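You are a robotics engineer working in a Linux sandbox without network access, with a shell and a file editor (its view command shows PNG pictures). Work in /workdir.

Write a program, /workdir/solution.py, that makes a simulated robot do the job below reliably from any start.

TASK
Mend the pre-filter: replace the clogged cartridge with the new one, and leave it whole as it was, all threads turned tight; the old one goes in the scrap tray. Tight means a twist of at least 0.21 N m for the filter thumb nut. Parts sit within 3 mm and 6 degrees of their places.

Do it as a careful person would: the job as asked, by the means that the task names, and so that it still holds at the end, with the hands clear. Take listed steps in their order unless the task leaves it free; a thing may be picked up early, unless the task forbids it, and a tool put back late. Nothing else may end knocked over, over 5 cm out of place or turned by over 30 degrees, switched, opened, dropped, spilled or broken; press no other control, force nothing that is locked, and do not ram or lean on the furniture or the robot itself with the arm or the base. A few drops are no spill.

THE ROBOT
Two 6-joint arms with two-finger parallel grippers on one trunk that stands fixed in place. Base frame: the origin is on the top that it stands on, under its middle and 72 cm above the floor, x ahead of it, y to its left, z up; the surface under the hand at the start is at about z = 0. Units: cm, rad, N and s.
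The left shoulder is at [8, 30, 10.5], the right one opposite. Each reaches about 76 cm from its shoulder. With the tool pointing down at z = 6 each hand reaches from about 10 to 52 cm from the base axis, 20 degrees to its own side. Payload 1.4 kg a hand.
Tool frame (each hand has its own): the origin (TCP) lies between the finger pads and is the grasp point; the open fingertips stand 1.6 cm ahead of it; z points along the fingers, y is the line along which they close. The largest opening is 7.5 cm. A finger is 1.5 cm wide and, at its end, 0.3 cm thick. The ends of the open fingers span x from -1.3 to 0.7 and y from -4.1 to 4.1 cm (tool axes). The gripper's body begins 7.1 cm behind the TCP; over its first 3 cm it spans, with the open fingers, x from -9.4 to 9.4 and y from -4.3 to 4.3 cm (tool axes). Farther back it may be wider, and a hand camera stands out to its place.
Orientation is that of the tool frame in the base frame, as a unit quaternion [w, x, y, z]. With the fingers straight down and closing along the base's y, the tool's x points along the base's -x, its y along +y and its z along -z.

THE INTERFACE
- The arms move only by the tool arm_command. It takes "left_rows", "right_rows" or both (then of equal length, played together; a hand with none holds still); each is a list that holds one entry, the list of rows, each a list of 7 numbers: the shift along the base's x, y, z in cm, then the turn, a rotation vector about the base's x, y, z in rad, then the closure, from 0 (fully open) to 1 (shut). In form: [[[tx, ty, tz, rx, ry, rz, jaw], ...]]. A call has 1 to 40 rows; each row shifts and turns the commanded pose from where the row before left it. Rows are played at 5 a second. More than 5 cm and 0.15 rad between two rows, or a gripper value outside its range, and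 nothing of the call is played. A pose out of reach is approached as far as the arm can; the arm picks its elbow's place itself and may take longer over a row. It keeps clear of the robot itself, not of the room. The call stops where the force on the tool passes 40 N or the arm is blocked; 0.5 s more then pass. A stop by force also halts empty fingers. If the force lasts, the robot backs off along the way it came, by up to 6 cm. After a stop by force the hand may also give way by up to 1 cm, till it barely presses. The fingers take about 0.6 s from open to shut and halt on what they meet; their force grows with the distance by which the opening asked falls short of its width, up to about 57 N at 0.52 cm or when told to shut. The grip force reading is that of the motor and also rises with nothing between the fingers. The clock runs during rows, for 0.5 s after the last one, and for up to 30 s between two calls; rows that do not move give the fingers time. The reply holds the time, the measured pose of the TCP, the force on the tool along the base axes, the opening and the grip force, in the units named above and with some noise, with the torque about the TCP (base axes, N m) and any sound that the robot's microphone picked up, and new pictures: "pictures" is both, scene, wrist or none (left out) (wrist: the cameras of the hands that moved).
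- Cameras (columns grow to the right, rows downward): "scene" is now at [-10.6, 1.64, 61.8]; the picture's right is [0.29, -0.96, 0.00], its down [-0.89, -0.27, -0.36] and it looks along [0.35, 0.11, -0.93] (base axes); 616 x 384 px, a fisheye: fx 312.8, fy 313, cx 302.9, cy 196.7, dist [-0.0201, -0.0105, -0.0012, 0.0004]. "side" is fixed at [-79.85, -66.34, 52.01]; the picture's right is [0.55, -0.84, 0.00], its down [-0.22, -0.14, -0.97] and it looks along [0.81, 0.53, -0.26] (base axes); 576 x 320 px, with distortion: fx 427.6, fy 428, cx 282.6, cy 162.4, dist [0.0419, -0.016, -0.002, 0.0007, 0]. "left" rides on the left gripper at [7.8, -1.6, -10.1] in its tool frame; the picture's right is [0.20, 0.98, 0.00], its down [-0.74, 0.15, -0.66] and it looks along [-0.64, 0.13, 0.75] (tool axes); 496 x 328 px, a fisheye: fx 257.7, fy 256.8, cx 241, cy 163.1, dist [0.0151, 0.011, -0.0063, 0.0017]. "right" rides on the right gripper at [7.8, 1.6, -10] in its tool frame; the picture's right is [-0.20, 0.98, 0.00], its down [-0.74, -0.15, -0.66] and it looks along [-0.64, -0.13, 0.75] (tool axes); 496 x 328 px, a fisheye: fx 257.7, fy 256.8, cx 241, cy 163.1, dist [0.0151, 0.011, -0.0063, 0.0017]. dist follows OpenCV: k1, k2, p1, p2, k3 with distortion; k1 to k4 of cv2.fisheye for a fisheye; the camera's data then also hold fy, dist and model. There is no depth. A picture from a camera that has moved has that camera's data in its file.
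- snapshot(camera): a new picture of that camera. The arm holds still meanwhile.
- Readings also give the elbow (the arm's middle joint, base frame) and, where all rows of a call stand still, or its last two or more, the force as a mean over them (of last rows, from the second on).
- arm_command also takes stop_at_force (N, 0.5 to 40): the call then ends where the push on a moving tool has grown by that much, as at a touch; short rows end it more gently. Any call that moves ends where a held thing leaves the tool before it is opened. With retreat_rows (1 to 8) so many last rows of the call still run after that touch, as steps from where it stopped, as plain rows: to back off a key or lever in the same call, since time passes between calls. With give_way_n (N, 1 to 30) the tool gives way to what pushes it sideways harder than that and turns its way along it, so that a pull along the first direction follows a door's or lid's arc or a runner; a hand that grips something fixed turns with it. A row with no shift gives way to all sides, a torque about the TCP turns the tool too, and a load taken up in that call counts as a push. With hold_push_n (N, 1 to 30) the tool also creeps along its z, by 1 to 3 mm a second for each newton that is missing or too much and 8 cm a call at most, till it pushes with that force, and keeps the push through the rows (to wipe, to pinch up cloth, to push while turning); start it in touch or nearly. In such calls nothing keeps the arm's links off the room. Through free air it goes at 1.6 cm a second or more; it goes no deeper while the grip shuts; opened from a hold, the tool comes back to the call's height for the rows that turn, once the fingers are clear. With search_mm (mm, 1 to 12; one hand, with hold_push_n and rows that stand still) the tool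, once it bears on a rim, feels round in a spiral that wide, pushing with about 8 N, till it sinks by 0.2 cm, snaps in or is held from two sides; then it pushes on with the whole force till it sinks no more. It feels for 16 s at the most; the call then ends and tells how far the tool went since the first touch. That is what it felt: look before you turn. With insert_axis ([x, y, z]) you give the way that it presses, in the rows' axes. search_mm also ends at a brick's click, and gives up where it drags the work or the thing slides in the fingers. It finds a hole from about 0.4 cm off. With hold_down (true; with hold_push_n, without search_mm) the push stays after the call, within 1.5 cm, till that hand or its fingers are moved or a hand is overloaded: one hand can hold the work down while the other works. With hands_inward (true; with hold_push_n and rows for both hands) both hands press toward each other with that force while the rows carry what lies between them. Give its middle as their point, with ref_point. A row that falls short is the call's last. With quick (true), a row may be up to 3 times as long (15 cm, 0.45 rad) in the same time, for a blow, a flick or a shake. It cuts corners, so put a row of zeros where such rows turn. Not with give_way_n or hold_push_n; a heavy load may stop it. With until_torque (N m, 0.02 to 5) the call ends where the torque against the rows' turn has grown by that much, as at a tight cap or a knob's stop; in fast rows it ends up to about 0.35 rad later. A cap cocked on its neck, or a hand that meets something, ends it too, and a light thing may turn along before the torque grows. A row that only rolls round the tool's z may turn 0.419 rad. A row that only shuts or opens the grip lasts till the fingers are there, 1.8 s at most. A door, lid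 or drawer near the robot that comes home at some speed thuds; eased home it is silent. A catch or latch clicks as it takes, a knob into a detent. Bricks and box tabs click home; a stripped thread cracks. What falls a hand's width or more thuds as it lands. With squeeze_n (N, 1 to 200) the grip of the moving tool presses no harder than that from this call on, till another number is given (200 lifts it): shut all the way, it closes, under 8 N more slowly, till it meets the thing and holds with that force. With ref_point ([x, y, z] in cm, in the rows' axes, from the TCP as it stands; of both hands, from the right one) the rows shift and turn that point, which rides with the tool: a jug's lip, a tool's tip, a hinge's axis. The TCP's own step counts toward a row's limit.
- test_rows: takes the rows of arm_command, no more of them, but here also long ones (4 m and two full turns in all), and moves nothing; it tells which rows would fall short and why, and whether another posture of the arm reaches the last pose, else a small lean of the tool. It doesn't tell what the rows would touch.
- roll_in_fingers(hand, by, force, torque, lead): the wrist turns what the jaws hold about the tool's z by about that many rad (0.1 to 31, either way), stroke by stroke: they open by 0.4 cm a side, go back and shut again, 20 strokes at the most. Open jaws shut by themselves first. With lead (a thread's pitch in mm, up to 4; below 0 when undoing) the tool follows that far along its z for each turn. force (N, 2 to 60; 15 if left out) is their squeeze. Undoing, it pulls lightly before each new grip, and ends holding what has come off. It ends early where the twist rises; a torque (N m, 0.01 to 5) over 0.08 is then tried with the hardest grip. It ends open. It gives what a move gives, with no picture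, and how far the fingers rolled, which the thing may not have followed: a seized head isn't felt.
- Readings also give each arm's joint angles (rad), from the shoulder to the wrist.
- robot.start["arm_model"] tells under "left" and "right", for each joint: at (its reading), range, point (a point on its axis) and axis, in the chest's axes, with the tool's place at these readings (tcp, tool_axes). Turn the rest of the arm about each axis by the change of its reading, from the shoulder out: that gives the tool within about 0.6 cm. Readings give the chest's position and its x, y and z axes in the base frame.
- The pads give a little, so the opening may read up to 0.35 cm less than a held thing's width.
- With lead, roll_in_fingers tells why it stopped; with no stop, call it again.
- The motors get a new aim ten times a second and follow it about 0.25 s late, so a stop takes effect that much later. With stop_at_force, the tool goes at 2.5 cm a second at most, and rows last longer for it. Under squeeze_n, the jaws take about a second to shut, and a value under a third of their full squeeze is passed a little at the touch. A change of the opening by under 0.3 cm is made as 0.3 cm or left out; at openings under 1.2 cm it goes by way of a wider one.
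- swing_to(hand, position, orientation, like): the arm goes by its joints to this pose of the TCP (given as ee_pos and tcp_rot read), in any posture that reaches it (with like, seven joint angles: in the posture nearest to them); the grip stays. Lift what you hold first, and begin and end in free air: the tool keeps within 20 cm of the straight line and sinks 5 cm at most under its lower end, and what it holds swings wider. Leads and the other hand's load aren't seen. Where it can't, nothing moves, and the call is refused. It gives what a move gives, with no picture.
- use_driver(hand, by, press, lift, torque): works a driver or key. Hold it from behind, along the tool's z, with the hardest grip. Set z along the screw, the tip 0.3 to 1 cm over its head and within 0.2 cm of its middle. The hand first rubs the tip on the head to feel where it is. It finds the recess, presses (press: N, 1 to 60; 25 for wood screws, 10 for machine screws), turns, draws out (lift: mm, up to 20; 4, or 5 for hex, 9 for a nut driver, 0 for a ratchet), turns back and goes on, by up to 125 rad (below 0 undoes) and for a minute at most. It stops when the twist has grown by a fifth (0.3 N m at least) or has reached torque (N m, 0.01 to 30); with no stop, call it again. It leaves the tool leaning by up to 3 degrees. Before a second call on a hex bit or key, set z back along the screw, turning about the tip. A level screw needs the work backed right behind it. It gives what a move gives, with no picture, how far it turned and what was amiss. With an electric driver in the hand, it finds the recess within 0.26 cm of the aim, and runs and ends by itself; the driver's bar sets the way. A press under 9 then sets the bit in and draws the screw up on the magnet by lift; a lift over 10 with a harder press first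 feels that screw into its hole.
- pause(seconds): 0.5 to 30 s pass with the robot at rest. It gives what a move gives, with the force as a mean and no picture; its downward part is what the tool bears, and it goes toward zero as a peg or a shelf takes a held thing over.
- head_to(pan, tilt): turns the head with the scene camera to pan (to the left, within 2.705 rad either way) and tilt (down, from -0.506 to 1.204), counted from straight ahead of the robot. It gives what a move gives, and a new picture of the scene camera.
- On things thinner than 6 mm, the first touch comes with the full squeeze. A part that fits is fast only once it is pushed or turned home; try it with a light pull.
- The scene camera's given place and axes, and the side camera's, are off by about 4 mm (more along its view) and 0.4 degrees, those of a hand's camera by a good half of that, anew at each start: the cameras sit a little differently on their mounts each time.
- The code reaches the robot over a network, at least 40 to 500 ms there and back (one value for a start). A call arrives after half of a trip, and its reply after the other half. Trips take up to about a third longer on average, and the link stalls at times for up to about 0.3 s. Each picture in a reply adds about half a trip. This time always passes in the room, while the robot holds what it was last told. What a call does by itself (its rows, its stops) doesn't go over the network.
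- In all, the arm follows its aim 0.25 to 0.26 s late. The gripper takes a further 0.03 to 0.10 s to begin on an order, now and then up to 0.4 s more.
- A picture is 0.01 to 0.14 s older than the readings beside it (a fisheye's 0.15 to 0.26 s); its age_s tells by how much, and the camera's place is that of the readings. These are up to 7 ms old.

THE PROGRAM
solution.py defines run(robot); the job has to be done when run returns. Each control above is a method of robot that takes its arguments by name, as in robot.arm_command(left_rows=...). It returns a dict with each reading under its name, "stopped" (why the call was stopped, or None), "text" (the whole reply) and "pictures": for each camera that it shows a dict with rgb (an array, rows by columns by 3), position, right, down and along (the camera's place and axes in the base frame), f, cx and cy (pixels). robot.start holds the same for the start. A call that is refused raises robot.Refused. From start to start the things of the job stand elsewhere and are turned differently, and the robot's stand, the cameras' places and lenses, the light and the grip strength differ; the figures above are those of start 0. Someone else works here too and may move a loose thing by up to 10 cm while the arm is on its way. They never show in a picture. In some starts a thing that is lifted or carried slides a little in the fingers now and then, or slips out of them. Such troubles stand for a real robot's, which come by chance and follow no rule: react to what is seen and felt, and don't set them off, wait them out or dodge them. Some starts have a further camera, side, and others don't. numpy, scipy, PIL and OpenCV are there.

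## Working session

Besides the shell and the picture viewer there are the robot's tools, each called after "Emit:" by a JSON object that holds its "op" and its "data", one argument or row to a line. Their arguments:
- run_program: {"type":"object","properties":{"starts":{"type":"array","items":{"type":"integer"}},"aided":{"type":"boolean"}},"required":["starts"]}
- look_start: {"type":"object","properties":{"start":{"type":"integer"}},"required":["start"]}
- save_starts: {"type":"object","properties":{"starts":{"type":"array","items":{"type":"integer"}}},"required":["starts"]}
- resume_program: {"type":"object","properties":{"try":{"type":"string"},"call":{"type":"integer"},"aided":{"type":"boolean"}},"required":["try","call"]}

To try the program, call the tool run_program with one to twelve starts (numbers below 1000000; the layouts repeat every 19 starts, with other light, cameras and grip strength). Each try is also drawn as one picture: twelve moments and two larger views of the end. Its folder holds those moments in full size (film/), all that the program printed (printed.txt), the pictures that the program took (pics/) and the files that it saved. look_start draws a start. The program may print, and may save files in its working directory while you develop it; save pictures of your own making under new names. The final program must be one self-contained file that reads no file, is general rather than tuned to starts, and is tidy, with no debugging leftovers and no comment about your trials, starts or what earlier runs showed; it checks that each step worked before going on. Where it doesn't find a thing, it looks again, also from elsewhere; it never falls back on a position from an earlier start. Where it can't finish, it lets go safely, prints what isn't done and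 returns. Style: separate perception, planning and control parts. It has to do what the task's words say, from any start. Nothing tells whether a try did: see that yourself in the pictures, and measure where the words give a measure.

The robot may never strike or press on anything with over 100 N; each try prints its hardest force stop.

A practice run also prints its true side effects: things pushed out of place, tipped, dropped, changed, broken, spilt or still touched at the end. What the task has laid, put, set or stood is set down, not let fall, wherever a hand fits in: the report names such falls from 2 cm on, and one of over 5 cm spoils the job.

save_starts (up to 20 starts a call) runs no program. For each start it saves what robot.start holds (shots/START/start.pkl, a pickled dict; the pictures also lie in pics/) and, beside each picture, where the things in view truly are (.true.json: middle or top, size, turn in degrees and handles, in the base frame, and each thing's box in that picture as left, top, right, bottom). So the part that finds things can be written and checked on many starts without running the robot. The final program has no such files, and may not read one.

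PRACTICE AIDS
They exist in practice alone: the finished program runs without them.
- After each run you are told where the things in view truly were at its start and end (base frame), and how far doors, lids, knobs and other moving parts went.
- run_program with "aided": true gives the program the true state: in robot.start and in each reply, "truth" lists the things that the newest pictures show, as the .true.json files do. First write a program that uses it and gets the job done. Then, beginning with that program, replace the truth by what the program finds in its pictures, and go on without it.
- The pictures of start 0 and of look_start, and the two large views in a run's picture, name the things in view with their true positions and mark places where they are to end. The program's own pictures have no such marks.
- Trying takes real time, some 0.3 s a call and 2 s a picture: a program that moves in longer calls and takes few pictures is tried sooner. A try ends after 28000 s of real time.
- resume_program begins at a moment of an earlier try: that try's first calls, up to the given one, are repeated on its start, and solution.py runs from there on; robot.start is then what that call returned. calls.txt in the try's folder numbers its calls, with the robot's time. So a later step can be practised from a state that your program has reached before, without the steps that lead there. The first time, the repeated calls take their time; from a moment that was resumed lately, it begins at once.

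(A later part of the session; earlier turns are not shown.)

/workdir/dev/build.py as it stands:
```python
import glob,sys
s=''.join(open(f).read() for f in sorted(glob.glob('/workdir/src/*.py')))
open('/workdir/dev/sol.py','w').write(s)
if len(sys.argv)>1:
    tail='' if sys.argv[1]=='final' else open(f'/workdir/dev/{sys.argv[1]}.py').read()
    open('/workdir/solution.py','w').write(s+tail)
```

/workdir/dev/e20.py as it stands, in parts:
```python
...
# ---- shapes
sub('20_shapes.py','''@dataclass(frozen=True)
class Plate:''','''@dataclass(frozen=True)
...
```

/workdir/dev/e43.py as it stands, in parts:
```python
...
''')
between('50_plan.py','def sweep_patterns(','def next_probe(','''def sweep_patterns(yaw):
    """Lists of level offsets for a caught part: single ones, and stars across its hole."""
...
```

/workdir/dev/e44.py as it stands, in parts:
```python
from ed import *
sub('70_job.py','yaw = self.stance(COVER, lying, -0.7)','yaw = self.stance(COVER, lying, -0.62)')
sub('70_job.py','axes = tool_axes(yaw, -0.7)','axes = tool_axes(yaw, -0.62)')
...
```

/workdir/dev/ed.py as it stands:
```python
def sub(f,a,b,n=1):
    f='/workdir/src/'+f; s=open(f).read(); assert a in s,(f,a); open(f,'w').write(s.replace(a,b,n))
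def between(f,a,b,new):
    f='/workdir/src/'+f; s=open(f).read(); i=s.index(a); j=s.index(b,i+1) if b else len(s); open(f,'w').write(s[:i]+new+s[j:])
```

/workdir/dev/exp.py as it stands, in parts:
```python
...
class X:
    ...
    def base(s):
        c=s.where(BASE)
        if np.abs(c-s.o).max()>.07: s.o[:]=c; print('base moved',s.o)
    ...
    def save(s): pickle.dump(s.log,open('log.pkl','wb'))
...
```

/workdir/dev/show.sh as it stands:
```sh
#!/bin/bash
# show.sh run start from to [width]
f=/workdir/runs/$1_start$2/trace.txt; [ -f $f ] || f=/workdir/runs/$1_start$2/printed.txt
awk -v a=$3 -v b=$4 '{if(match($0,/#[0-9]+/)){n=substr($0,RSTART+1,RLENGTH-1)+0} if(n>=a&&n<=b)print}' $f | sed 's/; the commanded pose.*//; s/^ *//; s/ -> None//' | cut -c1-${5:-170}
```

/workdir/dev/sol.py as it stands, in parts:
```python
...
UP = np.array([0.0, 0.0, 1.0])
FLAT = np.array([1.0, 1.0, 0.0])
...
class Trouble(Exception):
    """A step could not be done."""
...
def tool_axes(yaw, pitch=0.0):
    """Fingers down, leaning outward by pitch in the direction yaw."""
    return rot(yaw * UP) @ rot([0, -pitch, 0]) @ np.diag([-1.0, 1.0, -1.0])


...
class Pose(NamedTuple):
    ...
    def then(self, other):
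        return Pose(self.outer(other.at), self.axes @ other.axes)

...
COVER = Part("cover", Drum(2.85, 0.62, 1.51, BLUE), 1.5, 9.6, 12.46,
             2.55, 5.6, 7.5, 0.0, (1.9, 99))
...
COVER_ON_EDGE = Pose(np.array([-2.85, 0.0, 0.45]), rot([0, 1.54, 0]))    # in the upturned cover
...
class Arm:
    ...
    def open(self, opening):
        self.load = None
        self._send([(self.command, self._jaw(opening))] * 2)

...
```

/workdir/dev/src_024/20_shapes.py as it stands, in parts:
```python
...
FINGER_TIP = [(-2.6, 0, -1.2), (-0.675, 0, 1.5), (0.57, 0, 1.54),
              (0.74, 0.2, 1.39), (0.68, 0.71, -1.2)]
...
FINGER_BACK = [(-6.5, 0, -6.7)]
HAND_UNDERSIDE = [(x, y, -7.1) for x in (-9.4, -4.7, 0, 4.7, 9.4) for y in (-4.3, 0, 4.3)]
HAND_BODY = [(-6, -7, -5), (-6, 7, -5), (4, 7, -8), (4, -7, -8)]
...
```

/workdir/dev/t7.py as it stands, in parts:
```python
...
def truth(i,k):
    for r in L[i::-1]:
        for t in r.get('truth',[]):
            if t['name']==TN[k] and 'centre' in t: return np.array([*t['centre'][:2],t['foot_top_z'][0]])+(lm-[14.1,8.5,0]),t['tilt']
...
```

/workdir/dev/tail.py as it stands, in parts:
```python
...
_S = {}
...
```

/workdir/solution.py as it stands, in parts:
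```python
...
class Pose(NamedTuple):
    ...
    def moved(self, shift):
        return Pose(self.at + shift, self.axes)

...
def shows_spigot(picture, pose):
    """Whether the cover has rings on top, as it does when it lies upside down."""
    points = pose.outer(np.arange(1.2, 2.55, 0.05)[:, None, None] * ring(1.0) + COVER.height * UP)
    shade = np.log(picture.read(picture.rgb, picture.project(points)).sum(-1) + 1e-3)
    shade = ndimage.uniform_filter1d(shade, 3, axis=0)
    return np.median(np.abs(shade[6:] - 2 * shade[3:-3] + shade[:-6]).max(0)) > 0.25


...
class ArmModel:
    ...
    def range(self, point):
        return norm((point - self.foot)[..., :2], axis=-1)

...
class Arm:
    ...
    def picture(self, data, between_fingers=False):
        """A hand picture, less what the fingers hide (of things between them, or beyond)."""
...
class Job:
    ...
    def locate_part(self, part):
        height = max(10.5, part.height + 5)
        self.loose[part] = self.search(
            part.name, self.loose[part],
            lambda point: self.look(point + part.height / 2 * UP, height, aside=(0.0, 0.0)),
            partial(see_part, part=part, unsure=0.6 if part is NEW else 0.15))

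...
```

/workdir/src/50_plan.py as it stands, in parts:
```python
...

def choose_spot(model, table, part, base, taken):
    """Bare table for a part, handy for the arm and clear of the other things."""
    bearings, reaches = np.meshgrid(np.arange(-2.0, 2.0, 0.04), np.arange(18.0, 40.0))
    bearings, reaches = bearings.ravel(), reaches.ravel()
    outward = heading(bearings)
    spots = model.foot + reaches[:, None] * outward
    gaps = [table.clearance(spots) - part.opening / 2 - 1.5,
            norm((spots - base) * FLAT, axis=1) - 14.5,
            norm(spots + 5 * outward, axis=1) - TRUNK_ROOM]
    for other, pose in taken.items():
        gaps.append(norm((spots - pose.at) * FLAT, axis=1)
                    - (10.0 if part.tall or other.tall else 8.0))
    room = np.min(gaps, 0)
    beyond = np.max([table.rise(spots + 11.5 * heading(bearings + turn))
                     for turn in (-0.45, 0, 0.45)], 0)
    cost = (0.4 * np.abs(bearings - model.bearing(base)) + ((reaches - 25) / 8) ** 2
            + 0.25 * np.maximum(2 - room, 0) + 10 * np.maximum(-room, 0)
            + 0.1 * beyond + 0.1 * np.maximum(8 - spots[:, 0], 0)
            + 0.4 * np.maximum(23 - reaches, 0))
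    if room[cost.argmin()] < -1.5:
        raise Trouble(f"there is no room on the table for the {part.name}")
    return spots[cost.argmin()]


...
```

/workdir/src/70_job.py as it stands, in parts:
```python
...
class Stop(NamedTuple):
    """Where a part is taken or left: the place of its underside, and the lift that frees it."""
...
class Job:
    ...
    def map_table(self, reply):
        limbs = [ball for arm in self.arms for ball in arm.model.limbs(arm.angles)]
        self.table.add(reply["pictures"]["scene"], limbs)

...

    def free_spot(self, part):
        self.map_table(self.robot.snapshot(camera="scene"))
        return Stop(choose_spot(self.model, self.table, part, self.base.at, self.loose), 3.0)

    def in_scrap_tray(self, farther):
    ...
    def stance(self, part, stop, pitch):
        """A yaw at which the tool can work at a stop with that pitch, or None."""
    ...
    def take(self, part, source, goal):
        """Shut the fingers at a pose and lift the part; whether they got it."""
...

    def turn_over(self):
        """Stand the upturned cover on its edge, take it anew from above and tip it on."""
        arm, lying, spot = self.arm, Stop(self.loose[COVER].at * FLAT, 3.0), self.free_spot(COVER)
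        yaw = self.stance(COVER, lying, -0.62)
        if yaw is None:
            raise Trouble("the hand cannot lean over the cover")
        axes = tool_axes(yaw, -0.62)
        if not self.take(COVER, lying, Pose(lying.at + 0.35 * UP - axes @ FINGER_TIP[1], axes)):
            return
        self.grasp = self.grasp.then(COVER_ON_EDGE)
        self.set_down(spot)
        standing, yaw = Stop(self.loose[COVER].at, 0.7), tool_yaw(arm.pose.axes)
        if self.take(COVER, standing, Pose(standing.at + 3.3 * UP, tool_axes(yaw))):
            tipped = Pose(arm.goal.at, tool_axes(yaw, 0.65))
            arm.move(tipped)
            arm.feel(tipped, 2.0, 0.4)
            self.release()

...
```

Emit:
{"op": "run_program", "data": {
  "starts": [45,40,48,39],
  "aided": true
}}

```text
start 45: the program ran to its end; ended at 525 s after 283 calls; force stops 0; side effects: none; picture: runs/027_start45/film.png
truly, at the start (base frame, cm): water filter base middle [18.2, -4.3, 6.6], turned -136.0 degrees; new cartridge middle [16.5, 19.3, 3.5], turned -82.0 degrees; filter barrel middle [18.2, -4.3, 6.6], turned -136.0 degrees; filter cover middle [18.2, -4.3, 10.3], turned -136.0 degrees; filter thumb nut middle [18.2, -4.3, 11.7], turned -136.0 degrees; rod cap middle [18.2, -4.3, 13.3], turned -136.0 degrees; clogged cartridge middle [18.2, -4.3, 6.0], turned -136.0 degrees; scrap tray top [21.7, -24.3, 0.4], turned -85.0 degrees; scrap tray middle [21.7, -24.3, 1.3], turned -85.0 degrees; water filter leaflet middle [42.1, -5.6, 13.3], turned -94.0 degrees; blue cartridge tray middle [16.5, 19.3, 1.1], turned -82.0 degrees; rechargeable battery middle [64.2, 15.5, 31.5], turned 90.0 degrees; flat batteries drawer middle [67.7, 13.8, 30.4], slid to 0.0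 (shut 0.0, open 9.0); coat buttons drawer middle [67.7, 13.8, 37.0], slid to 0.0 (shut 0.0, open 9.0); spare pegs drawer middle [67.7, 4.6, 30.4], slid to 0.0 (shut 0.0, open 9.0); odds and ends drawer middle [67.7, -13.8, 30.4], slid to 0.0 (shut 0.0, open 9.0)
truly, at the end (base frame, cm): water filter base middle [18.2, -4.3, 6.6], turned -136.0 degrees; new cartridge middle [16.5, 19.3, 3.5], turned -82.0 degrees; filter barrel middle [18.1, -4.3, 6.6], turned -136.0 degrees; filter cover middle [18.2, -4.3, 10.4], turned -121.0 degrees; filter thumb nut middle [26.9, -45.7, 0.6], turned -170.0 degrees; rod cap middle [30.3, -36.1, 0.9], turned 146.0 degrees; clogged cartridge middle [18.2, -4.3, 6.0], turned -136.0 degrees; scrap tray top [21.7, -24.3, 0.4], turned -85.0 degrees; scrap tray middle [21.7, -24.3, 1.3], turned -85.0 degrees; blue cartridge tray middle [16.5, 19.3, 1.1], turned -82.0 degrees
truly, parts that move: flat batteries drawer slides from 0 (shut) to 90 (open) mm: 0 at the start, 0 to 0 on the way, 0 at the end; coat buttons drawer slides from 0 (shut) to 90 (open) mm: 0 at the start, 0 to 0 on the way, 0 at the end; spare pegs drawer slides from 0 (shut) to 90 (open) mm: 0 at the start, 0 to 0 on the way, 0 at the end; odds and ends drawer slides from 0 (shut) to 90 (open) mm: 0 at the start, 0 to 0 on the way, 0 at the end
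>> upset (0, [18.7, -54.7, 0.8]) False t 330.8
>> righted (0, [18.7, -54.7, 0.8]) t 335.3
>> upset (180, [36.6, -44.3, 0.8]) True t 395.8
>> righted (0, [9.4, -52.9, 0.8]) t 461.8
The filter is whole and tight, with the new cartridge in it.

start 40: the program ran to its end; ended at 584 s after 349 calls; force stops 0; side effects: none; picture: runs/027_start40/film.png
truly, at the start (base frame, cm): water filter base middle [17.2, 9.6, 6.6], turned -61.0 degrees; new cartridge middle [20.5, 30.0, 3.5], turned -90.0 degrees; cartridge seal middle [17.2, 9.6, 9.6], turned -61.0 degrees; filter barrel middle [17.2, 9.6, 6.6], turned -61.0 degrees; filter cover middle [17.2, 9.6, 10.3], turned -61.0 degrees; filter thumb nut middle [17.2, 9.6, 11.7], turned -61.0 degrees; rod cap middle [17.2, 9.6, 13.3], turned -61.0 degrees; clogged cartridge middle [17.2, 9.6, 6.0], turned -61.0 degrees; scrap tray top [20.5, -20.0, 0.4], turned -90.0 degrees; blue cartridge tray middle [20.5, 30.0, 1.1], turned -90.0 degrees; scrap tray middle [20.5, -20.0, 1.3], turned -90.0 degrees; water filter leaflet middle [47.5, 0.4, 13.3], turned -85.0 degrees; rechargeable battery middle [64.2, 20.5, 31.5], turned 90.0 degrees; flat batteries drawer middle [67.7, 18.8, 30.4], slid to 0.0 (shut 0.0, open 9.0); spare pegs drawer middle [67.7, 9.6, 30.4], slid to 0.0 (shut 0.0, open 9.0); odds and ends drawer middle [67.7, -8.8, 30.4], slid to 0.0 (shut 0.0, open 9.0)
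truly, at the end (base frame, cm): water filter base middle [17.2, 9.6, 6.6], turned -61.0 degrees; new cartridge middle [20.5, 30.0, 3.5], turned -90.0 degrees; cartridge seal middle [17.2, 9.6, 9.6], turned -61.0 degrees; filter barrel middle [17.2, 9.6, 6.6], turned -61.0 degrees; filter cover middle [19.5, 52.4, 2.8], turned 147.0 degrees; filter thumb nut middle [29.9, 40.3, 0.6], turned 122.0 degrees; rod cap middle [32.8, 28.1, 0.9], turned -4.0 degrees; clogged cartridge middle [17.2, 9.6, 6.0], turned -61.0 degrees; scrap tray top [20.5, -20.0, 0.4], turned -90.0 degrees; blue cartridge tray middle [20.5, 30.0, 1.1], turned -90.0 degrees; scrap tray middle [20.5, -20.0, 1.3], turned -90.0 degrees
truly, parts that move: flat batteries drawer slides from 0 (shut) to 90 (open) mm: 0 at the start, 0 to 0 on the way, 0 at the end; spare pegs drawer slides from 0 (shut) to 90 (open) mm: 0 at the start, 0 to 0 on the way, 0 at the end; odds and ends drawer slides from 0 (shut) to 90 (open) mm: 0 at the start, 0 to 0 on the way, 0 at the end; spare batteries drawer slides from 0 (shut) to 90 (open) mm: 0 at the start, 0 to 0 on the way, 0 at the end
>> upset (0, [22.4, 58.6, 0.8]) False t 332.6
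>> righted (0, [22.4, 58.6, 0.8]) t 337.2
>> upset (180, [24.9, 49.3, 0.8]) True t 402.5
!! #232 t=435.5 TROUBLE the arm cannot get there
!! #270 t=486.3 TROUBLE the cover was not found
!! #317 t=544.7 TROUBLE the cover was not found
!! #346 t=579.9 TROUBLE the cover was not found
Could not right: the cover was not found.

start 48: the program ran to its end; ended at 644 s after 344 calls; force stops 0; side effects: none; picture: runs/027_start48/film.png
truly, at the start (base frame, cm): water filter base middle [15.0, 17.7, 6.6], turned -21.0 degrees; new cartridge middle [17.8, 44.0, 3.5], turned -71.0 degrees; filter barrel middle [15.0, 17.7, 6.6], turned -21.0 degrees; filter cover middle [15.0, 17.7, 10.3], turned -21.0 degrees; filter thumb nut middle [15.0, 17.7, 11.7], turned -21.0 degrees; rod cap middle [15.0, 17.7, 13.3], turned -21.0 degrees; clogged cartridge middle [15.0, 17.7, 6.0], turned -21.0 degrees; scrap tray top [20.5, 0.0, 0.4], turned -90.0 degrees; water filter leaflet middle [41.8, 23.3, 13.3], turned -81.0 degrees; blue cartridge tray middle [17.8, 44.0, 1.1], turned -71.0 degrees; scrap tray middle [20.5, 0.0, 1.3], turned -90.0 degrees; white linen tray middle [49.5, -14.0, -18.2], turned -90.0 degrees; massager frame middle [22.5, -14.0, -16.2], turned -90.0 degrees; spare pegs drawer middle [67.7, 29.6, 30.4], slid to 0.0 (shut 0.0, open 9.0); rubber bands drawer middle [67.7, 20.4, 30.4], slid to 0.0 (shut 0.0, open 9.0); flat batteries drawer middle [67.7, 38.8, 30.4], slid to 0.0 (shut 0.0, open 9.0)
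truly, at the end (base frame, cm): water filter base middle [15.0, 17.7, 6.6], turned -21.0 degrees; new cartridge middle [17.8, 44.0, 3.5], turned -71.0 degrees; cartridge seal middle [15.0, 17.7, 9.6], turned -21.0 degrees; filter barrel middle [15.0, 17.7, 6.6], turned -22.0 degrees; filter cover middle [15.0, 17.7, 10.4], turned -177.0 degrees; filter thumb nut middle [11.3, 55.3, 0.6], turned 33.0 degrees; rod cap middle [10.6, 3.7, 0.9], turned -21.0 degrees; clogged cartridge middle [15.0, 17.7, 6.0], turned -21.0 degrees; scrap tray top [20.5, 0.0, 0.4], turned -90.0 degrees; blue cartridge tray middle [17.8, 44.0, 1.1], turned -71.0 degrees; water filter leaflet middle [42.9, 22.6, 13.3], turned -84.0 degrees
truly, parts that move: spare pegs drawer slides from 0 (shut) to 90 (open) mm: 0 at the start, 0 to 0 on the way, 0 at the end; rubber bands drawer slides from 0 (shut) to 90 (open) mm: 0 at the start, 0 to 0 on the way, 0 at the end; flat batteries drawer slides from 0 (shut) to 90 (open) mm: 0 at the start, 0 to 0 on the way, 0 at the end; tap washers drawer slides from 0 (shut) to 90 (open) mm: 0 at the start, 0 to 0 on the way, 0 at the end
>> upset (180, [20.6, 57.8, 0.8]) True t 353.8
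>> righted (0, [27.5, 52.6, 0.8]) t 438.2
>> upset (180, [21.0, 57.2, 0.8]) True t 505.8
>> righted (0, [28.5, 50.0, 0.8]) t 582.8
The filter is whole and tight, with the new cartridge in it.

start 39: the program ran to its end; ended at 423 s after 222 calls; force stops 0; side effects: none; picture: runs/027_start39/film.png
truly, at the start (base frame, cm): water filter base middle [19.3, -18.1, 6.6], turned -123.0 degrees; new cartridge middle [18.0, 4.0, 3.5], turned -109.0 degrees; filter barrel middle [19.3, -18.1, 6.6], turned -123.0 degrees; filter cover middle [19.3, -18.1, 10.3], turned -123.0 degrees; filter thumb nut middle [19.3, -18.1, 11.7], turned -123.0 degrees; rod cap middle [19.3, -18.1, 13.3], turned -123.0 degrees; clogged cartridge middle [19.3, -18.1, 6.0], turned -123.0 degrees; scrap tray top [20.5, -40.0, 0.4], turned -90.0 degrees; water filter leaflet middle [41.0, -20.2, 13.3], turned -93.0 degrees; scrap tray middle [20.5, -40.0, 1.3], turned -90.0 degrees; blue cartridge tray middle [18.0, 4.0, 1.1], turned -109.0 degrees; odds and ends drawer middle [67.7, -28.8, 30.4], slid to 0.0 (shut 0.0, open 9.0); rubber bands drawer middle [67.7, -19.6, 30.4], slid to 0.0 (shut 0.0, open 9.0); rechargeable battery middle [66.3, -30.5, 38.1], turned 90.0 degrees; spare batteries drawer middle [67.7, -28.8, 37.0], slid to 0.0 (shut 0.0, open 9.0)
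truly, at the end (base frame, cm): water filter base middle [19.3, -18.1, 6.6], turned -123.0 degrees; new cartridge middle [18.0, 4.0, 3.5], turned -109.0 degrees; filter barrel middle [19.3, -18.1, 6.6], turned -124.0 degrees; filter cover middle [19.3, -18.1, 10.4], turned -123.0 degrees; filter thumb nut middle [20.8, -53.3, 0.6], turned -139.0 degrees; rod cap middle [10.5, -4.6, 0.9], turned -85.0 degrees; clogged cartridge middle [19.3, -18.1, 6.0], turned -123.0 degrees; scrap tray top [20.5, -40.0, 0.4], turned -90.0 degrees; scrap tray middle [20.5, -40.0, 1.3], turned -90.0 degrees; water filter leaflet middle [41.0, -20.2, 13.3], turned -93.0 degrees
truly, parts that move: odds and ends drawer slides from 0 (shut) to 90 (open) mm: 0 at the start, 0 to 0 on the way, 0 at the end; rubber bands drawer slides from 0 (shut) to 90 (open) mm: 0 at the start, 0 to 0 on the way, 0 at the end; spare batteries drawer slides from 0 (shut) to 90 (open) mm: 0 at the start, 0 to 0 on the way, 0 at the end; hose washers drawer slides from 0 (shut) to 90 (open) mm: 0 at the start, 0 to 0 on the way, 0 at the end
>> upset (0, [10.3, -55.2, 0.8]) False t 326.7
>> righted (0, [10.3, -55.2, 0.8]) t 331.4
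>> upset (0, [10.3, -55.2, 0.8]) False t 355.5
>> righted (0, [10.3, -55.2, 0.8]) t 360.1
The filter is whole and tight, with the new cartridge in it.
```

```bash
cd /workdir; dev/show.sh 027 45 158 260 200 | grep -v 'test_rows\|fit r\|snapshot' | head -60; echo; dev/show.sh 027 39 158 185 200 | grep -v 'test_rows\|fit r\|snapshot'| head -20
```

```text
#159 t=305.7 locate_part cover [  9.88 -52.74  -0.02] vs truth(rel) [-3.88 -1.63 -0.23] mm tilt 0
== #160 t=305.7 turn_over 
#164 t=314.0 settle [ 10.19 -52.81   1.96] 0.12 err [-0.53  0.03  0.79]
#165 t=316.4 shut 30.00 w 4.74
#172 t=330.8 locate_part cover [ 18.58 -54.67   0.04] vs truth(rel) [-2.89 -1.85  0.41] mm tilt 0
#172 t=330.8 shows_spigot  [ 18.58 -54.67   0.04] -> False 
>> upset (0, [18.7, -54.7, 0.8]) False t 330.8
#175 t=335.3 locate_part cover [ 18.48 -54.76   0.02] vs truth(rel) [-3.87 -2.75  0.19] mm tilt 0
#175 t=335.3 shows_spigot  [ 18.48 -54.76   0.02] -> False 
>> righted (0, [18.7, -54.7, 0.8]) t 335.3
#178 t=339.9 locate_part cover [ 18.57 -54.69   0.01] vs truth(rel) [-2.96 -2.05  0.14] mm tilt 0
== #179 t=339.9 turn_over 
#183 t=348.2 settle [ 18.89 -54.65   1.96] 0.12 err [ 0.58 -0.38  0.96]
#184 t=350.1 shut 30.00 w 5.68
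#192 t=367.8 feel [ 34.13 -43.23   4.86] 3.60 0.40 -> True moved [  6.89  -3.31 -11.99] F [-0.6, 0.7, 4.7] w 5.68
#195 t=371.1 release  ['clo', 'sea', 'bar'] [ 35.74 -43.98   0.43]
#197 t=376.1 settle [ 35.74 -43.98   3.73] 0.12 err [-0.    0.21  0.92]
#198 t=377.9 shut 30.00 w 5.68
#204 t=386.5 feel [ 35.74 -43.98   4.43] 2.00 0.40 -> True moved [  6.14  -1.54 -10.03] F [-0.9, 0.8, 5.2] w 5.68
#207 t=390.0 release  ['clo', 'sea', 'bar'] [ 38.18 -45.01   0.  ]
#210 t=395.8 locate_part cover [ 36.52 -44.29  -0.3 ] vs truth(rel) [-2.49 -2.09 -3.03] mm tilt 180
#210 t=395.8 shows_spigot  [ 36.52 -44.29  -0.3 ] -> True 
>> upset (180, [36.6, -44.3, 0.8]) True t 395.8
#213 t=400.3 locate_part cover [ 36.54 -44.36  -0.44] vs truth(rel) [-2.21 -2.76 -4.42] mm tilt 180
#213 t=400.3 shows_spigot  [ 36.54 -44.36  -0.44] -> True 
#216 t=404.7 locate_part cover [ 36.55 -44.39  -0.52] vs truth(rel) [-2.16 -3.07 -5.15] mm tilt 180
== #217 t=404.7 turn_over 
#220 t=413.4 settle [ 36.68 -44.09   1.96] 0.12 err [0.02 0.91 0.64]
#221 t=415.3 shut 30.00 w 5.46
#230 t=433.8 feel [  8.68 -51.81   4.88] 3.60 0.40 -> True moved [ -0.49  -3.32 -12.68] F [-0.1, 1.1, 4.5] w 5.46
#233 t=437.2 release  ['clo', 'sea', 'bar'] [  9.89 -53.01   0.35]
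#235 t=442.4 settle [  9.89 -53.01   3.65] 0.12 err [ 0.88 -0.18 -0.27]
#236 t=444.2 shut 30.00 w 5.7
#241 t=451.5 feel [  9.89 -53.01   4.35] 2.00 0.40 -> True moved [ 0.38 -2.52 -8.83] F [0.3, 0.6, 4.5] w 5.7
#244 t=454.8 release  ['clo', 'sea', 'bar'] [ 11.44 -54.3    0.  ]
#247 t=461.8 locate_part cover [  9.25 -52.81   0.01] vs truth(rel) [-3.19 -1.34  0.12] mm tilt 0
#247 t=461.8 shows_spigot  [  9.25 -52.81   0.01] -> False 
>> righted (0, [9.4, -52.9, 0.8]) t 461.8
== #248 t=461.8 mount cover
#250 t=466.2 locate_part cover [  9.28 -52.86   0.02] vs truth(rel) [-2.86 -1.75  0.17] mm tilt 0
#250 t=466.2 shows_spigot  [  9.28 -52.86   0.02] -> False 
#253 t=470.6 locate_part cover [  9.29 -52.9   -0.01] vs truth(rel) [-2.77 -2.16 -0.1 ] mm tilt 0
grip cover pitch 0.10 turn 0.00 from [  9.29 -52.9   -0.01] to [18.37 -4.08  9.6 ]
#257 t=474.9 settle [  9.27 -52.78   2.39] 0.12 err [-0.18  0.21 -0.21]
#258 t=476.8 shut 30.00 w 5.56
#259 t=479.0 pick cover ([18.37 -4.08  9.6 ] 4.30) [0.13 0.01 2.25] w 5.56

== #158 t=307.2 turn_over 
#165 t=318.5 settle [ 10.46 -55.68   1.96] 0.12 err [-0.24  0.16  4.42]
#168 t=326.7 locate_part cover [ 10.14 -55.67  -0.03] vs truth(rel) [-1.84 -4.75 -0.33] mm tilt 0
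#168 t=326.7 shows_spigot  [ 10.14 -55.67  -0.03] -> False 
>> upset (0, [10.3, -55.2, 0.8]) False t 326.7
#171 t=331.4 locate_part cover [ 10.16 -55.67  -0.03] vs truth(rel) [-1.66 -4.7  -0.29] mm tilt 0
#171 t=331.4 shows_spigot  [ 10.16 -55.67  -0.03] -> False 
>> righted (0, [10.3, -55.2, 0.8]) t 331.4
#174 t=336.0 locate_part cover [ 10.19 -55.62  -0.04] vs truth(rel) [-1.35 -4.22 -0.44] mm tilt 0
== #175 t=336.0 turn_over 
#182 t=347.3 settle [ 10.51 -55.69   1.96] 0.12 err [-0.51  0.84  4.46]
#185 t=355.5 locate_part cover [ 10.16 -55.64  -0.03] vs truth(rel) [-1.65 -4.41 -0.33] mm tilt 0
#185 t=355.5 shows_spigot  [ 10.16 -55.64  -0.03] -> False 
>> upset (0, [10.3, -55.2, 0.8]) False t 355.5
```

```bash
cd /workdir; dev/show.sh 027 40 158 250 250 | grep -v 'fit r\|snapshot' | head -60
```

```text
#160 t=301.7 locate_part cover [24.65 49.63  0.02] vs truth(rel) [-2.66  4.21  0.16] mm tilt 0
== #161 t=301.7 turn_over 
#168 t=312.8 settle [24.51 49.92  1.96] 0.12 err [1.29 1.98 1.92]
#169 t=317.5 shut 30.00 w 2.27
#176 t=332.6 locate_part cover [22.12 58.75  0.07] vs truth(rel) [-3.92  4.48  0.73] mm tilt 0
#176 t=332.6 shows_spigot  [22.12 58.75  0.07] -> False 
>> upset (0, [22.4, 58.6, 0.8]) False t 332.6
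#179 t=337.2 locate_part cover [22.11 58.74  0.1 ] vs truth(rel) [-4.02  4.33  0.99] mm tilt 0
#179 t=337.2 shows_spigot  [22.11 58.74  0.1 ] -> False 
>> righted (0, [22.4, 58.6, 0.8]) t 337.2
#182 t=341.7 locate_part cover [22.12 58.73  0.1 ] vs truth(rel) [-3.95  4.25  1.  ] mm tilt 0
== #183 t=341.7 turn_over 
#187 t=350.3 settle [22.44 58.69  1.96] 0.12 err [-0.6   0.49  0.85]
#188 t=352.2 shut 30.00 w 5.69
#197 t=372.3 feel [24.14 47.79  4.85] 3.60 0.40 -> True moved [  3.32   3.74 -14.87] F [-0.3, -1.2, 5.3] w 5.69
#200 t=376.0 release  ['clo', 'sea', 'bar'] [24.46 49.07  0.12]
#202 t=381.1 settle [24.46 49.07  3.42] 0.12 err [-0.4  -0.21 -0.37]
#203 t=382.9 shut 30.00 w 5.69
#209 t=391.6 feel [24.46 49.07  4.12] 2.00 0.40 -> True moved [  2.62   2.55 -11.46] F [-0.1, -1.6, 6.4] w 5.69
#212 t=395.3 release  ['clo', 'sea', 'bar'] [24.67 51.21  0.  ]
#215 t=402.5 locate_part cover [24.75 49.32 -0.42] vs truth(rel) [-2.68  3.15 -4.16] mm tilt 180
#215 t=402.5 shows_spigot  [24.75 49.32 -0.42] -> True 
>> upset (180, [24.9, 49.3, 0.8]) True t 402.5
#218 t=407.1 locate_part cover [24.75 49.4  -0.54] vs truth(rel) [-2.68  3.98 -5.35] mm tilt 180
#218 t=407.1 shows_spigot  [24.75 49.4  -0.54] -> True 
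#221 t=411.6 locate_part cover [24.73 49.41 -0.55] vs truth(rel) [-2.83  4.   -5.52] mm tilt 180
== #222 t=411.6 turn_over 
#226 t=420.1 settle [24.6  49.7   1.96] 0.12 err [ 0.37 -0.72 -0.36]
#227 t=422.0 shut 30.00 w 5.45
#231 t=434.6 arm_command  left hand out of reach, approached as far as the arm can: row 3 (row 3: the arm would meet the robot's body; short by 0.7 cm and 0.017 rad)
!! #232 t=435.5 TROUBLE the arm cannot get there
== #233 t=435.5 recover 
#240 t=447.2 feel [19.29 50.71  4.88] 3.60 0.40 -> True moved [  1.91   4.67 -11.13] F [-1.2, 0.2, 4.5] w 5.45
#243 t=450.6 release  ['clo', 'sea', 'bar'] [20.27 52.39  0.  ]
#243 t=450.6 recover  ['clo', 'sea', 'bar'] {'new': array([21.01, 29.18,  0.5 ]), 'cap': array([32.99, 27.98, -0.09]), 'thu': array([29.9 , 40.34, -0.03]), 'cov': array([20.27, 52.39,  0.  ])}
```

```bash
cd /workdir; ls runs/027_start48/film; python -c "
from PIL import Image
import glob
f=sorted(glob.glob('runs/027_start48/film/*.png')); print(Image.open(f[0]).size)
im=Image.open('start0/pics/000_side.png'); print(im.size); im.resize((1440,800),Image.LANCZOS).save('tmp/side.png')"
```

```text
00_0s.png
01_29s.png
02_51s.png
03_82s.png
04_124s.png
05_178s.png
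06_218s.png
07_296s.png
08_408s.png
09_515s.png
10_573s.png
11_644s.png
(640, 400)
(576, 320)
```

View /workdir/runs/027_start48/film.png

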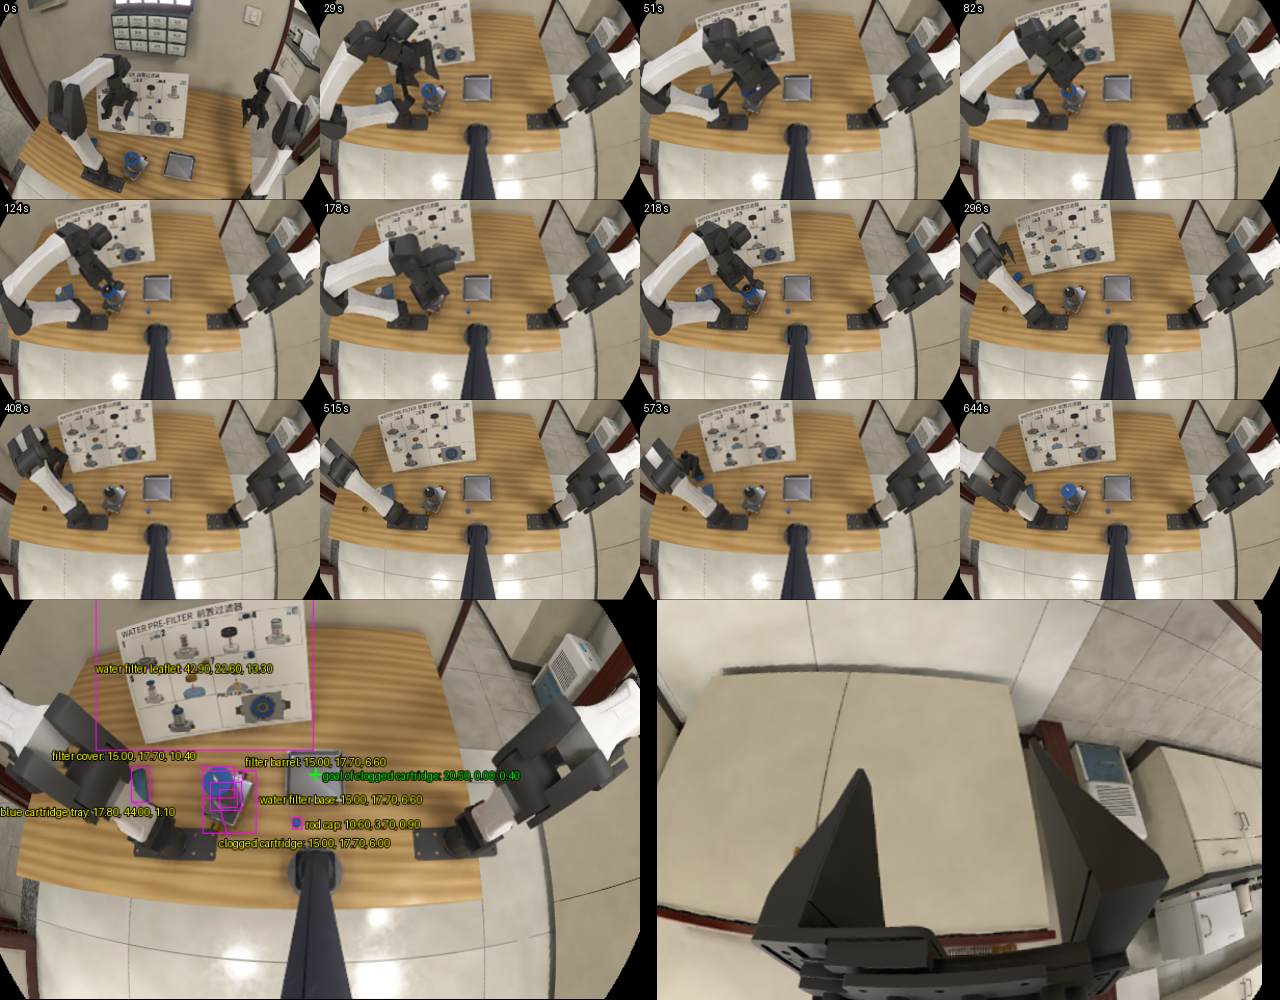

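```bash
cd /workdir/dev; cat > e45.py <<'E'
from ed import *
sub('20_shapes.py','HAND_UNDERSIDE = [(x, y, -7.1) for x in (-9.4, -4.7, 0, 4.7, 9.4) for y in (-4.3, 0, 4.3)]',
'''HAND_UNDERSIDE = [(x, y, -5.3 if x < 0 else -7.1)
                  for x in (-9.4, -4.7, 0, 4.7, 9.4) for y in (-4.3, 0, 4.3)]''')
sub('50_plan.py','''def choose_spot(model, table, part, base, taken):
    """Bare table for a part, handy for the arm and clear of the other things."""''',
'''def choose_spot(model, table, part, base, taken, reach):
    """Bare table for a part, about that far from the arm's foot and clear of other things."""''')
sub('50_plan.py','((reaches - 25) / 8) ** 2','((reaches - reach) / 8) ** 2')
sub('50_plan.py','np.maximum(23 - reaches, 0)','np.maximum(reach - 2 - reaches, 0)')
sub('70_job.py','''    def free_spot(self, part):
        self.map_table(self.robot.snapshot(camera="scene"))
        return Stop(choose_spot(self.model, self.table, part, self.base.at, self.loose), 3.0)
''','''    def free_spot(self, part, reach=25.0):
        self.map_table(self.robot.snapshot(camera="scene"))
        return Stop(choose_spot(self.model, self.table, part, self.base.at, self.loose, reach), 3.0)
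''')
between('70_job.py','    def turn_over(self):','        self.grasp = self.grasp.then(COVER_ON_EDGE)','''    def turn_over(self):
        """Stand the upturned cover on its edge, take it anew from above and tip it on."""
        arm, lying = self.arm, Stop(self.loose[COVER].at * FLAT, 3.0)
        spot = self.free_spot(COVER, reach=31.0)
        yaw = self.stance(COVER, lying, -0.62)
        if yaw is None or self.stance(COVER, spot, 1.0) is None:
            raise Trouble("there is no room to turn the cover over")
        axes = tool_axes(yaw, -0.62)
        if not self.take(COVER, lying, Pose(lying.at + 0.35 * UP - axes @ FINGER_TIP[1], axes)):
            return
''')
E
python e45.py; sed -n '/def turn_over/,/def fetch/p' ../src/70_job.py; cat ../src/30_map.py
```

```text
    def turn_over(self):
        """Stand the upturned cover on its edge, take it anew from above and tip it on."""
        arm, lying = self.arm, Stop(self.loose[COVER].at * FLAT, 3.0)
        spot = self.free_spot(COVER, reach=31.0)
        yaw = self.stance(COVER, lying, -0.62)
        if yaw is None or self.stance(COVER, spot, 1.0) is None:
            raise Trouble("there is no room to turn the cover over")
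        axes = tool_axes(yaw, -0.62)
        if not self.take(COVER, lying, Pose(lying.at + 0.35 * UP - axes @ FINGER_TIP[1], axes)):
            return
        self.grasp = self.grasp.then(COVER_ON_EDGE)
        self.set_down(spot)
        standing, yaw = Stop(self.loose[COVER].at, 0.7), tool_yaw(arm.pose.axes)
        if self.take(COVER, standing, Pose(standing.at + 3.3 * UP, tool_axes(yaw))):
            tipped = Pose(arm.goal.at, tool_axes(yaw, 0.65))
            arm.move(tipped)
            arm.feel(tipped, 2.0, 0.4)
            self.release()

    def fetch(self, part):

# =============================================================================
# Perception: the table, from the head camera
# =============================================================================

def tint(rgb):
    return rgb[..., 2] / (rgb[..., 0] + 1e-3)


def is_wood(rgb):
    logs = np.log(np.maximum(rgb, 1e-3))
    return ((np.abs(logs[..., 2] - logs[..., 0]) < 0.27)
            & (np.abs(logs[..., 1] - logs[..., 0]) < 0.13) & (rgb[..., 0] > 0.4))


def is_tray_blue(rgb):
    return ((tint(rgb) > 2.1) & (rgb[..., 2] > 0.7)
            & (np.abs(rgb[..., 1] - 0.57 * rgb[..., 2]) < 0.1 * rgb[..., 2]))


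def best_of(fits):
    return max(filter(None, fits), key=lambda fit: fit.support * fit.count, default=None)


def best_fit(picture, shape, guess, radius, spread, blockers=(), turns=(0.0,), accept=None):
    """The best match of a standing shape within `radius` of a guess."""
    step = spacing(picture.pose.at - guess.outer(max(piece.top for piece in shape) * UP))
    shifts, starts = grid(radius, 0.8 * step), []
    for turn in turns:
        pose = guess.nudged(np.r_[np.zeros(5), turn])
        merit = picture.scan(shape, pose, shifts, blockers)
        for _ in range(3):
            best = merit.argmax()
            starts.append((merit[best], pose.moved(shifts[best])))
            merit[norm(shifts - shifts[best], axis=1) < 4 * step] = 0
    starts.sort(key=lambda start: -start[0])
    fits = [picture.fit(shape, pose, spread, blockers, reach=4) for _, pose in starts[:4]]
    fits = [fit for fit in fits if accept is None or accept(fit.pose)]
    return max(fits, key=lambda fit: fit.support * min(1, fit.count / 40),
               default=Fit(guess, np.zeros((6, 6)), 0.0, 0))


class TableMap:
    """Which cells of the table are bare wood, and what stands on the others."""

    CELL = 0.5
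    CORNER = np.array([-15.0, -70.0, 0.0])
    LARGE = 9.0                # a thing of this radius may be tall, like the leaflet
    STEEPEST = 2.2             # it is taken to rise so fast from its near edge
    SPREAD = np.array([0.5, 0.5, 0.2, 0.004, 0.004, 0.15])

    def __init__(self):
        index = np.stack(np.meshgrid(np.arange(140), np.arange(280), [0], indexing="ij"), -1)
        self.cells = self.CORNER + self.CELL * index[:, :, 0]
        self.wood, self.blue, self.large = np.zeros((3, *self.cells.shape[:2]), bool)
        self.tone = None
        self.picture = None

    def add(self, data, limbs):
        """Take in a picture; limbs are (point, radius) balls that hide the table."""
        if self.tone is None:
            front = grid(14, 1) * (1, 2.5, 1) + (17, 0, 0)
            self.tone = Picture(data, camera_reading(data)).colour(front)
        picture = Picture(data, camera_reading(data), self.tone)
        for point, radius in limbs:
            size = picture.focal[0] * radius / norm(point - picture.pose.at)
            cv2.circle(picture.clear, picture.project(point).astype(int), int(size), 0, -1)
        pixels = picture.project(self.cells)
        colours = picture.read(cv2.GaussianBlur(picture.rgb, (0, 0), 1.0), pixels)
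        self.wood = is_wood(colours) | (self.wood & ~picture.shows(pixels))
        self.blue |= is_tray_blue(colours)
        taken = ~ndimage.binary_opening(self.wood, np.ones((7, 7)))
        deep = self._depth(taken) > self.LARGE
        self.large = taken & (self._depth(~deep) < 1.45 * self.LARGE)
        self.picture = picture

    def _depth(self, layer):
        """How far inside the marked region each cell lies."""
        return ndimage.distance_transform_edt(layer) * self.CELL

    def read(self, layer, points):
        index = np.round((points - self.CORNER) / self.CELL).astype(int)[..., :2]
        index = np.clip(index, 0, np.array(layer.shape) - 1)
        return layer[index[..., 0], index[..., 1]]

    def clearance(self, points):
        """Distance to the nearest cell that is not bare wood."""
        taken = ndimage.binary_opening(~self.wood, np.ones((2, 2)))
        return self.read(self._depth(~taken), points)

    def rise(self, points):
        """How tall a large thing may be at these places."""
        inward = unit((self.picture.pose.at - points) * FLAT)
        lines = points[:, None] + np.arange(13)[:, None] * inward[:, None]
        return self.STEEPEST * self.read(self.large, lines).cumprod(1).sum(1)

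    def headroom(self, pose):
        """Height of the hand at a pose over the large things and the trays."""
        body = pose.outer(HAND_UNDERSIDE)
        low = SCRAP_TRAY.top * ~self.read(self.wood, body)
        return (body[:, 2] - np.maximum(self.rise(body), low)).min()

    def wood_near(self, point, radius):
        return self.cells[self.wood & (norm((self.cells - point) * FLAT, axis=-1) < radius)]

    def _islands(self):
        """Middles of the things that have mostly wood around them."""
        taken = ndimage.gaussian_filter((~self.wood).astype(float), 3 / self.CELL)
        peaks = (taken == ndimage.maximum_filter(taken, 9)) & (taken > 0.4)
        return [point for point in self.cells[peaks] if self._stands_free(point)]

    def _stands_free(self, point, share=0.35):
        return self.read(self.wood, point + ring(10)).mean() > share

    def _find(self, shape, radius, turns, probe, tints, taken=()):
        def accept(pose):
            colour = self.picture.colour(pose.outer(probe))
            return (colour is not None and tints[0] < tint(colour) < tints[1]
                    and self._stands_free(pose.at)
                    and all(norm(pose.at - point) > 9 for point in taken))

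        fits = [best_fit(self.picture, shape, Pose(point), radius, self.SPREAD,
                         turns=turns, accept=accept) for point in self._islands()]
        return best_of(fit for fit in fits if fit.support > 0.45 and fit.count > 9)

    def find_filter(self, stack):
        return self._find(filter_shape(stack), 7, np.arange(12) * np.pi / 12,
                          ring(2.3) + NUT.seat * UP, COVER.tint)

    def find_scrap_tray(self, taken):
        return self._find((SCRAP_TRAY,), 4, np.arange(8) * np.pi / 16,
                          grid(4, 1), (0.9, 2.1), taken)

    def find_blue_tray(self, base):
        """The middle of the largest blue patch off the filter and the trunk, or None."""
        eye, cover = self.picture.pose.at, base + COVER_MIDDLE * UP
        behind_cover = eye + (cover - eye) * eye[2] / (eye[2] - cover[2])
        blue = (self.blue & (self.cells[..., 0] > 5) & (norm(self.cells - base, axis=-1) > 8)
                & (norm(self.cells - behind_cover, axis=-1) > 5.5))
        share = ndimage.uniform_filter(blue.astype(float), int(BLUE_TRAY_WIDTH / self.CELL))
        for index in np.argsort(-share, axis=None)[:np.count_nonzero(share > 0.2)]:
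            point = self.cells.reshape(-1, 3)[index]
            if self._stands_free(point, 0.5):
                return self.cells[blue & (norm(self.cells - point, axis=-1) < 8)].mean(0)
        return None
```

```bash
cd /workdir/dev; cat > exp8.py <<'E'

_all = Job.steps
def _steps(j):
    def tilt():
        t = _S['R'].truth.get('filter cover'); return t and (t['tilt'], t['centre'])
    def upset():
        global COVER_ON_EDGE
        for _ in range(3):
            j.locate_part(COVER); keep = COVER_ON_EDGE
            if shows_spigot(j.arm.picture(j.arm.data), j.loose[COVER]): break
            COVER_ON_EDGE = keep.moved(0.6 * UP)
            try: j.turn_over()
            finally: COVER_ON_EDGE = keep
        print('>> upset', tilt(), 't', _S['R'].t)
    for name, step in _all(j):
        if name == 'put on the cover': yield 'upset', upset
        yield name, step
Job.steps = _steps
E
cat tail.py exp8.py > exp8t.py; python build.py exp8t; cp ../solution.py data/sol_028.py
```

```text
(no output)
```

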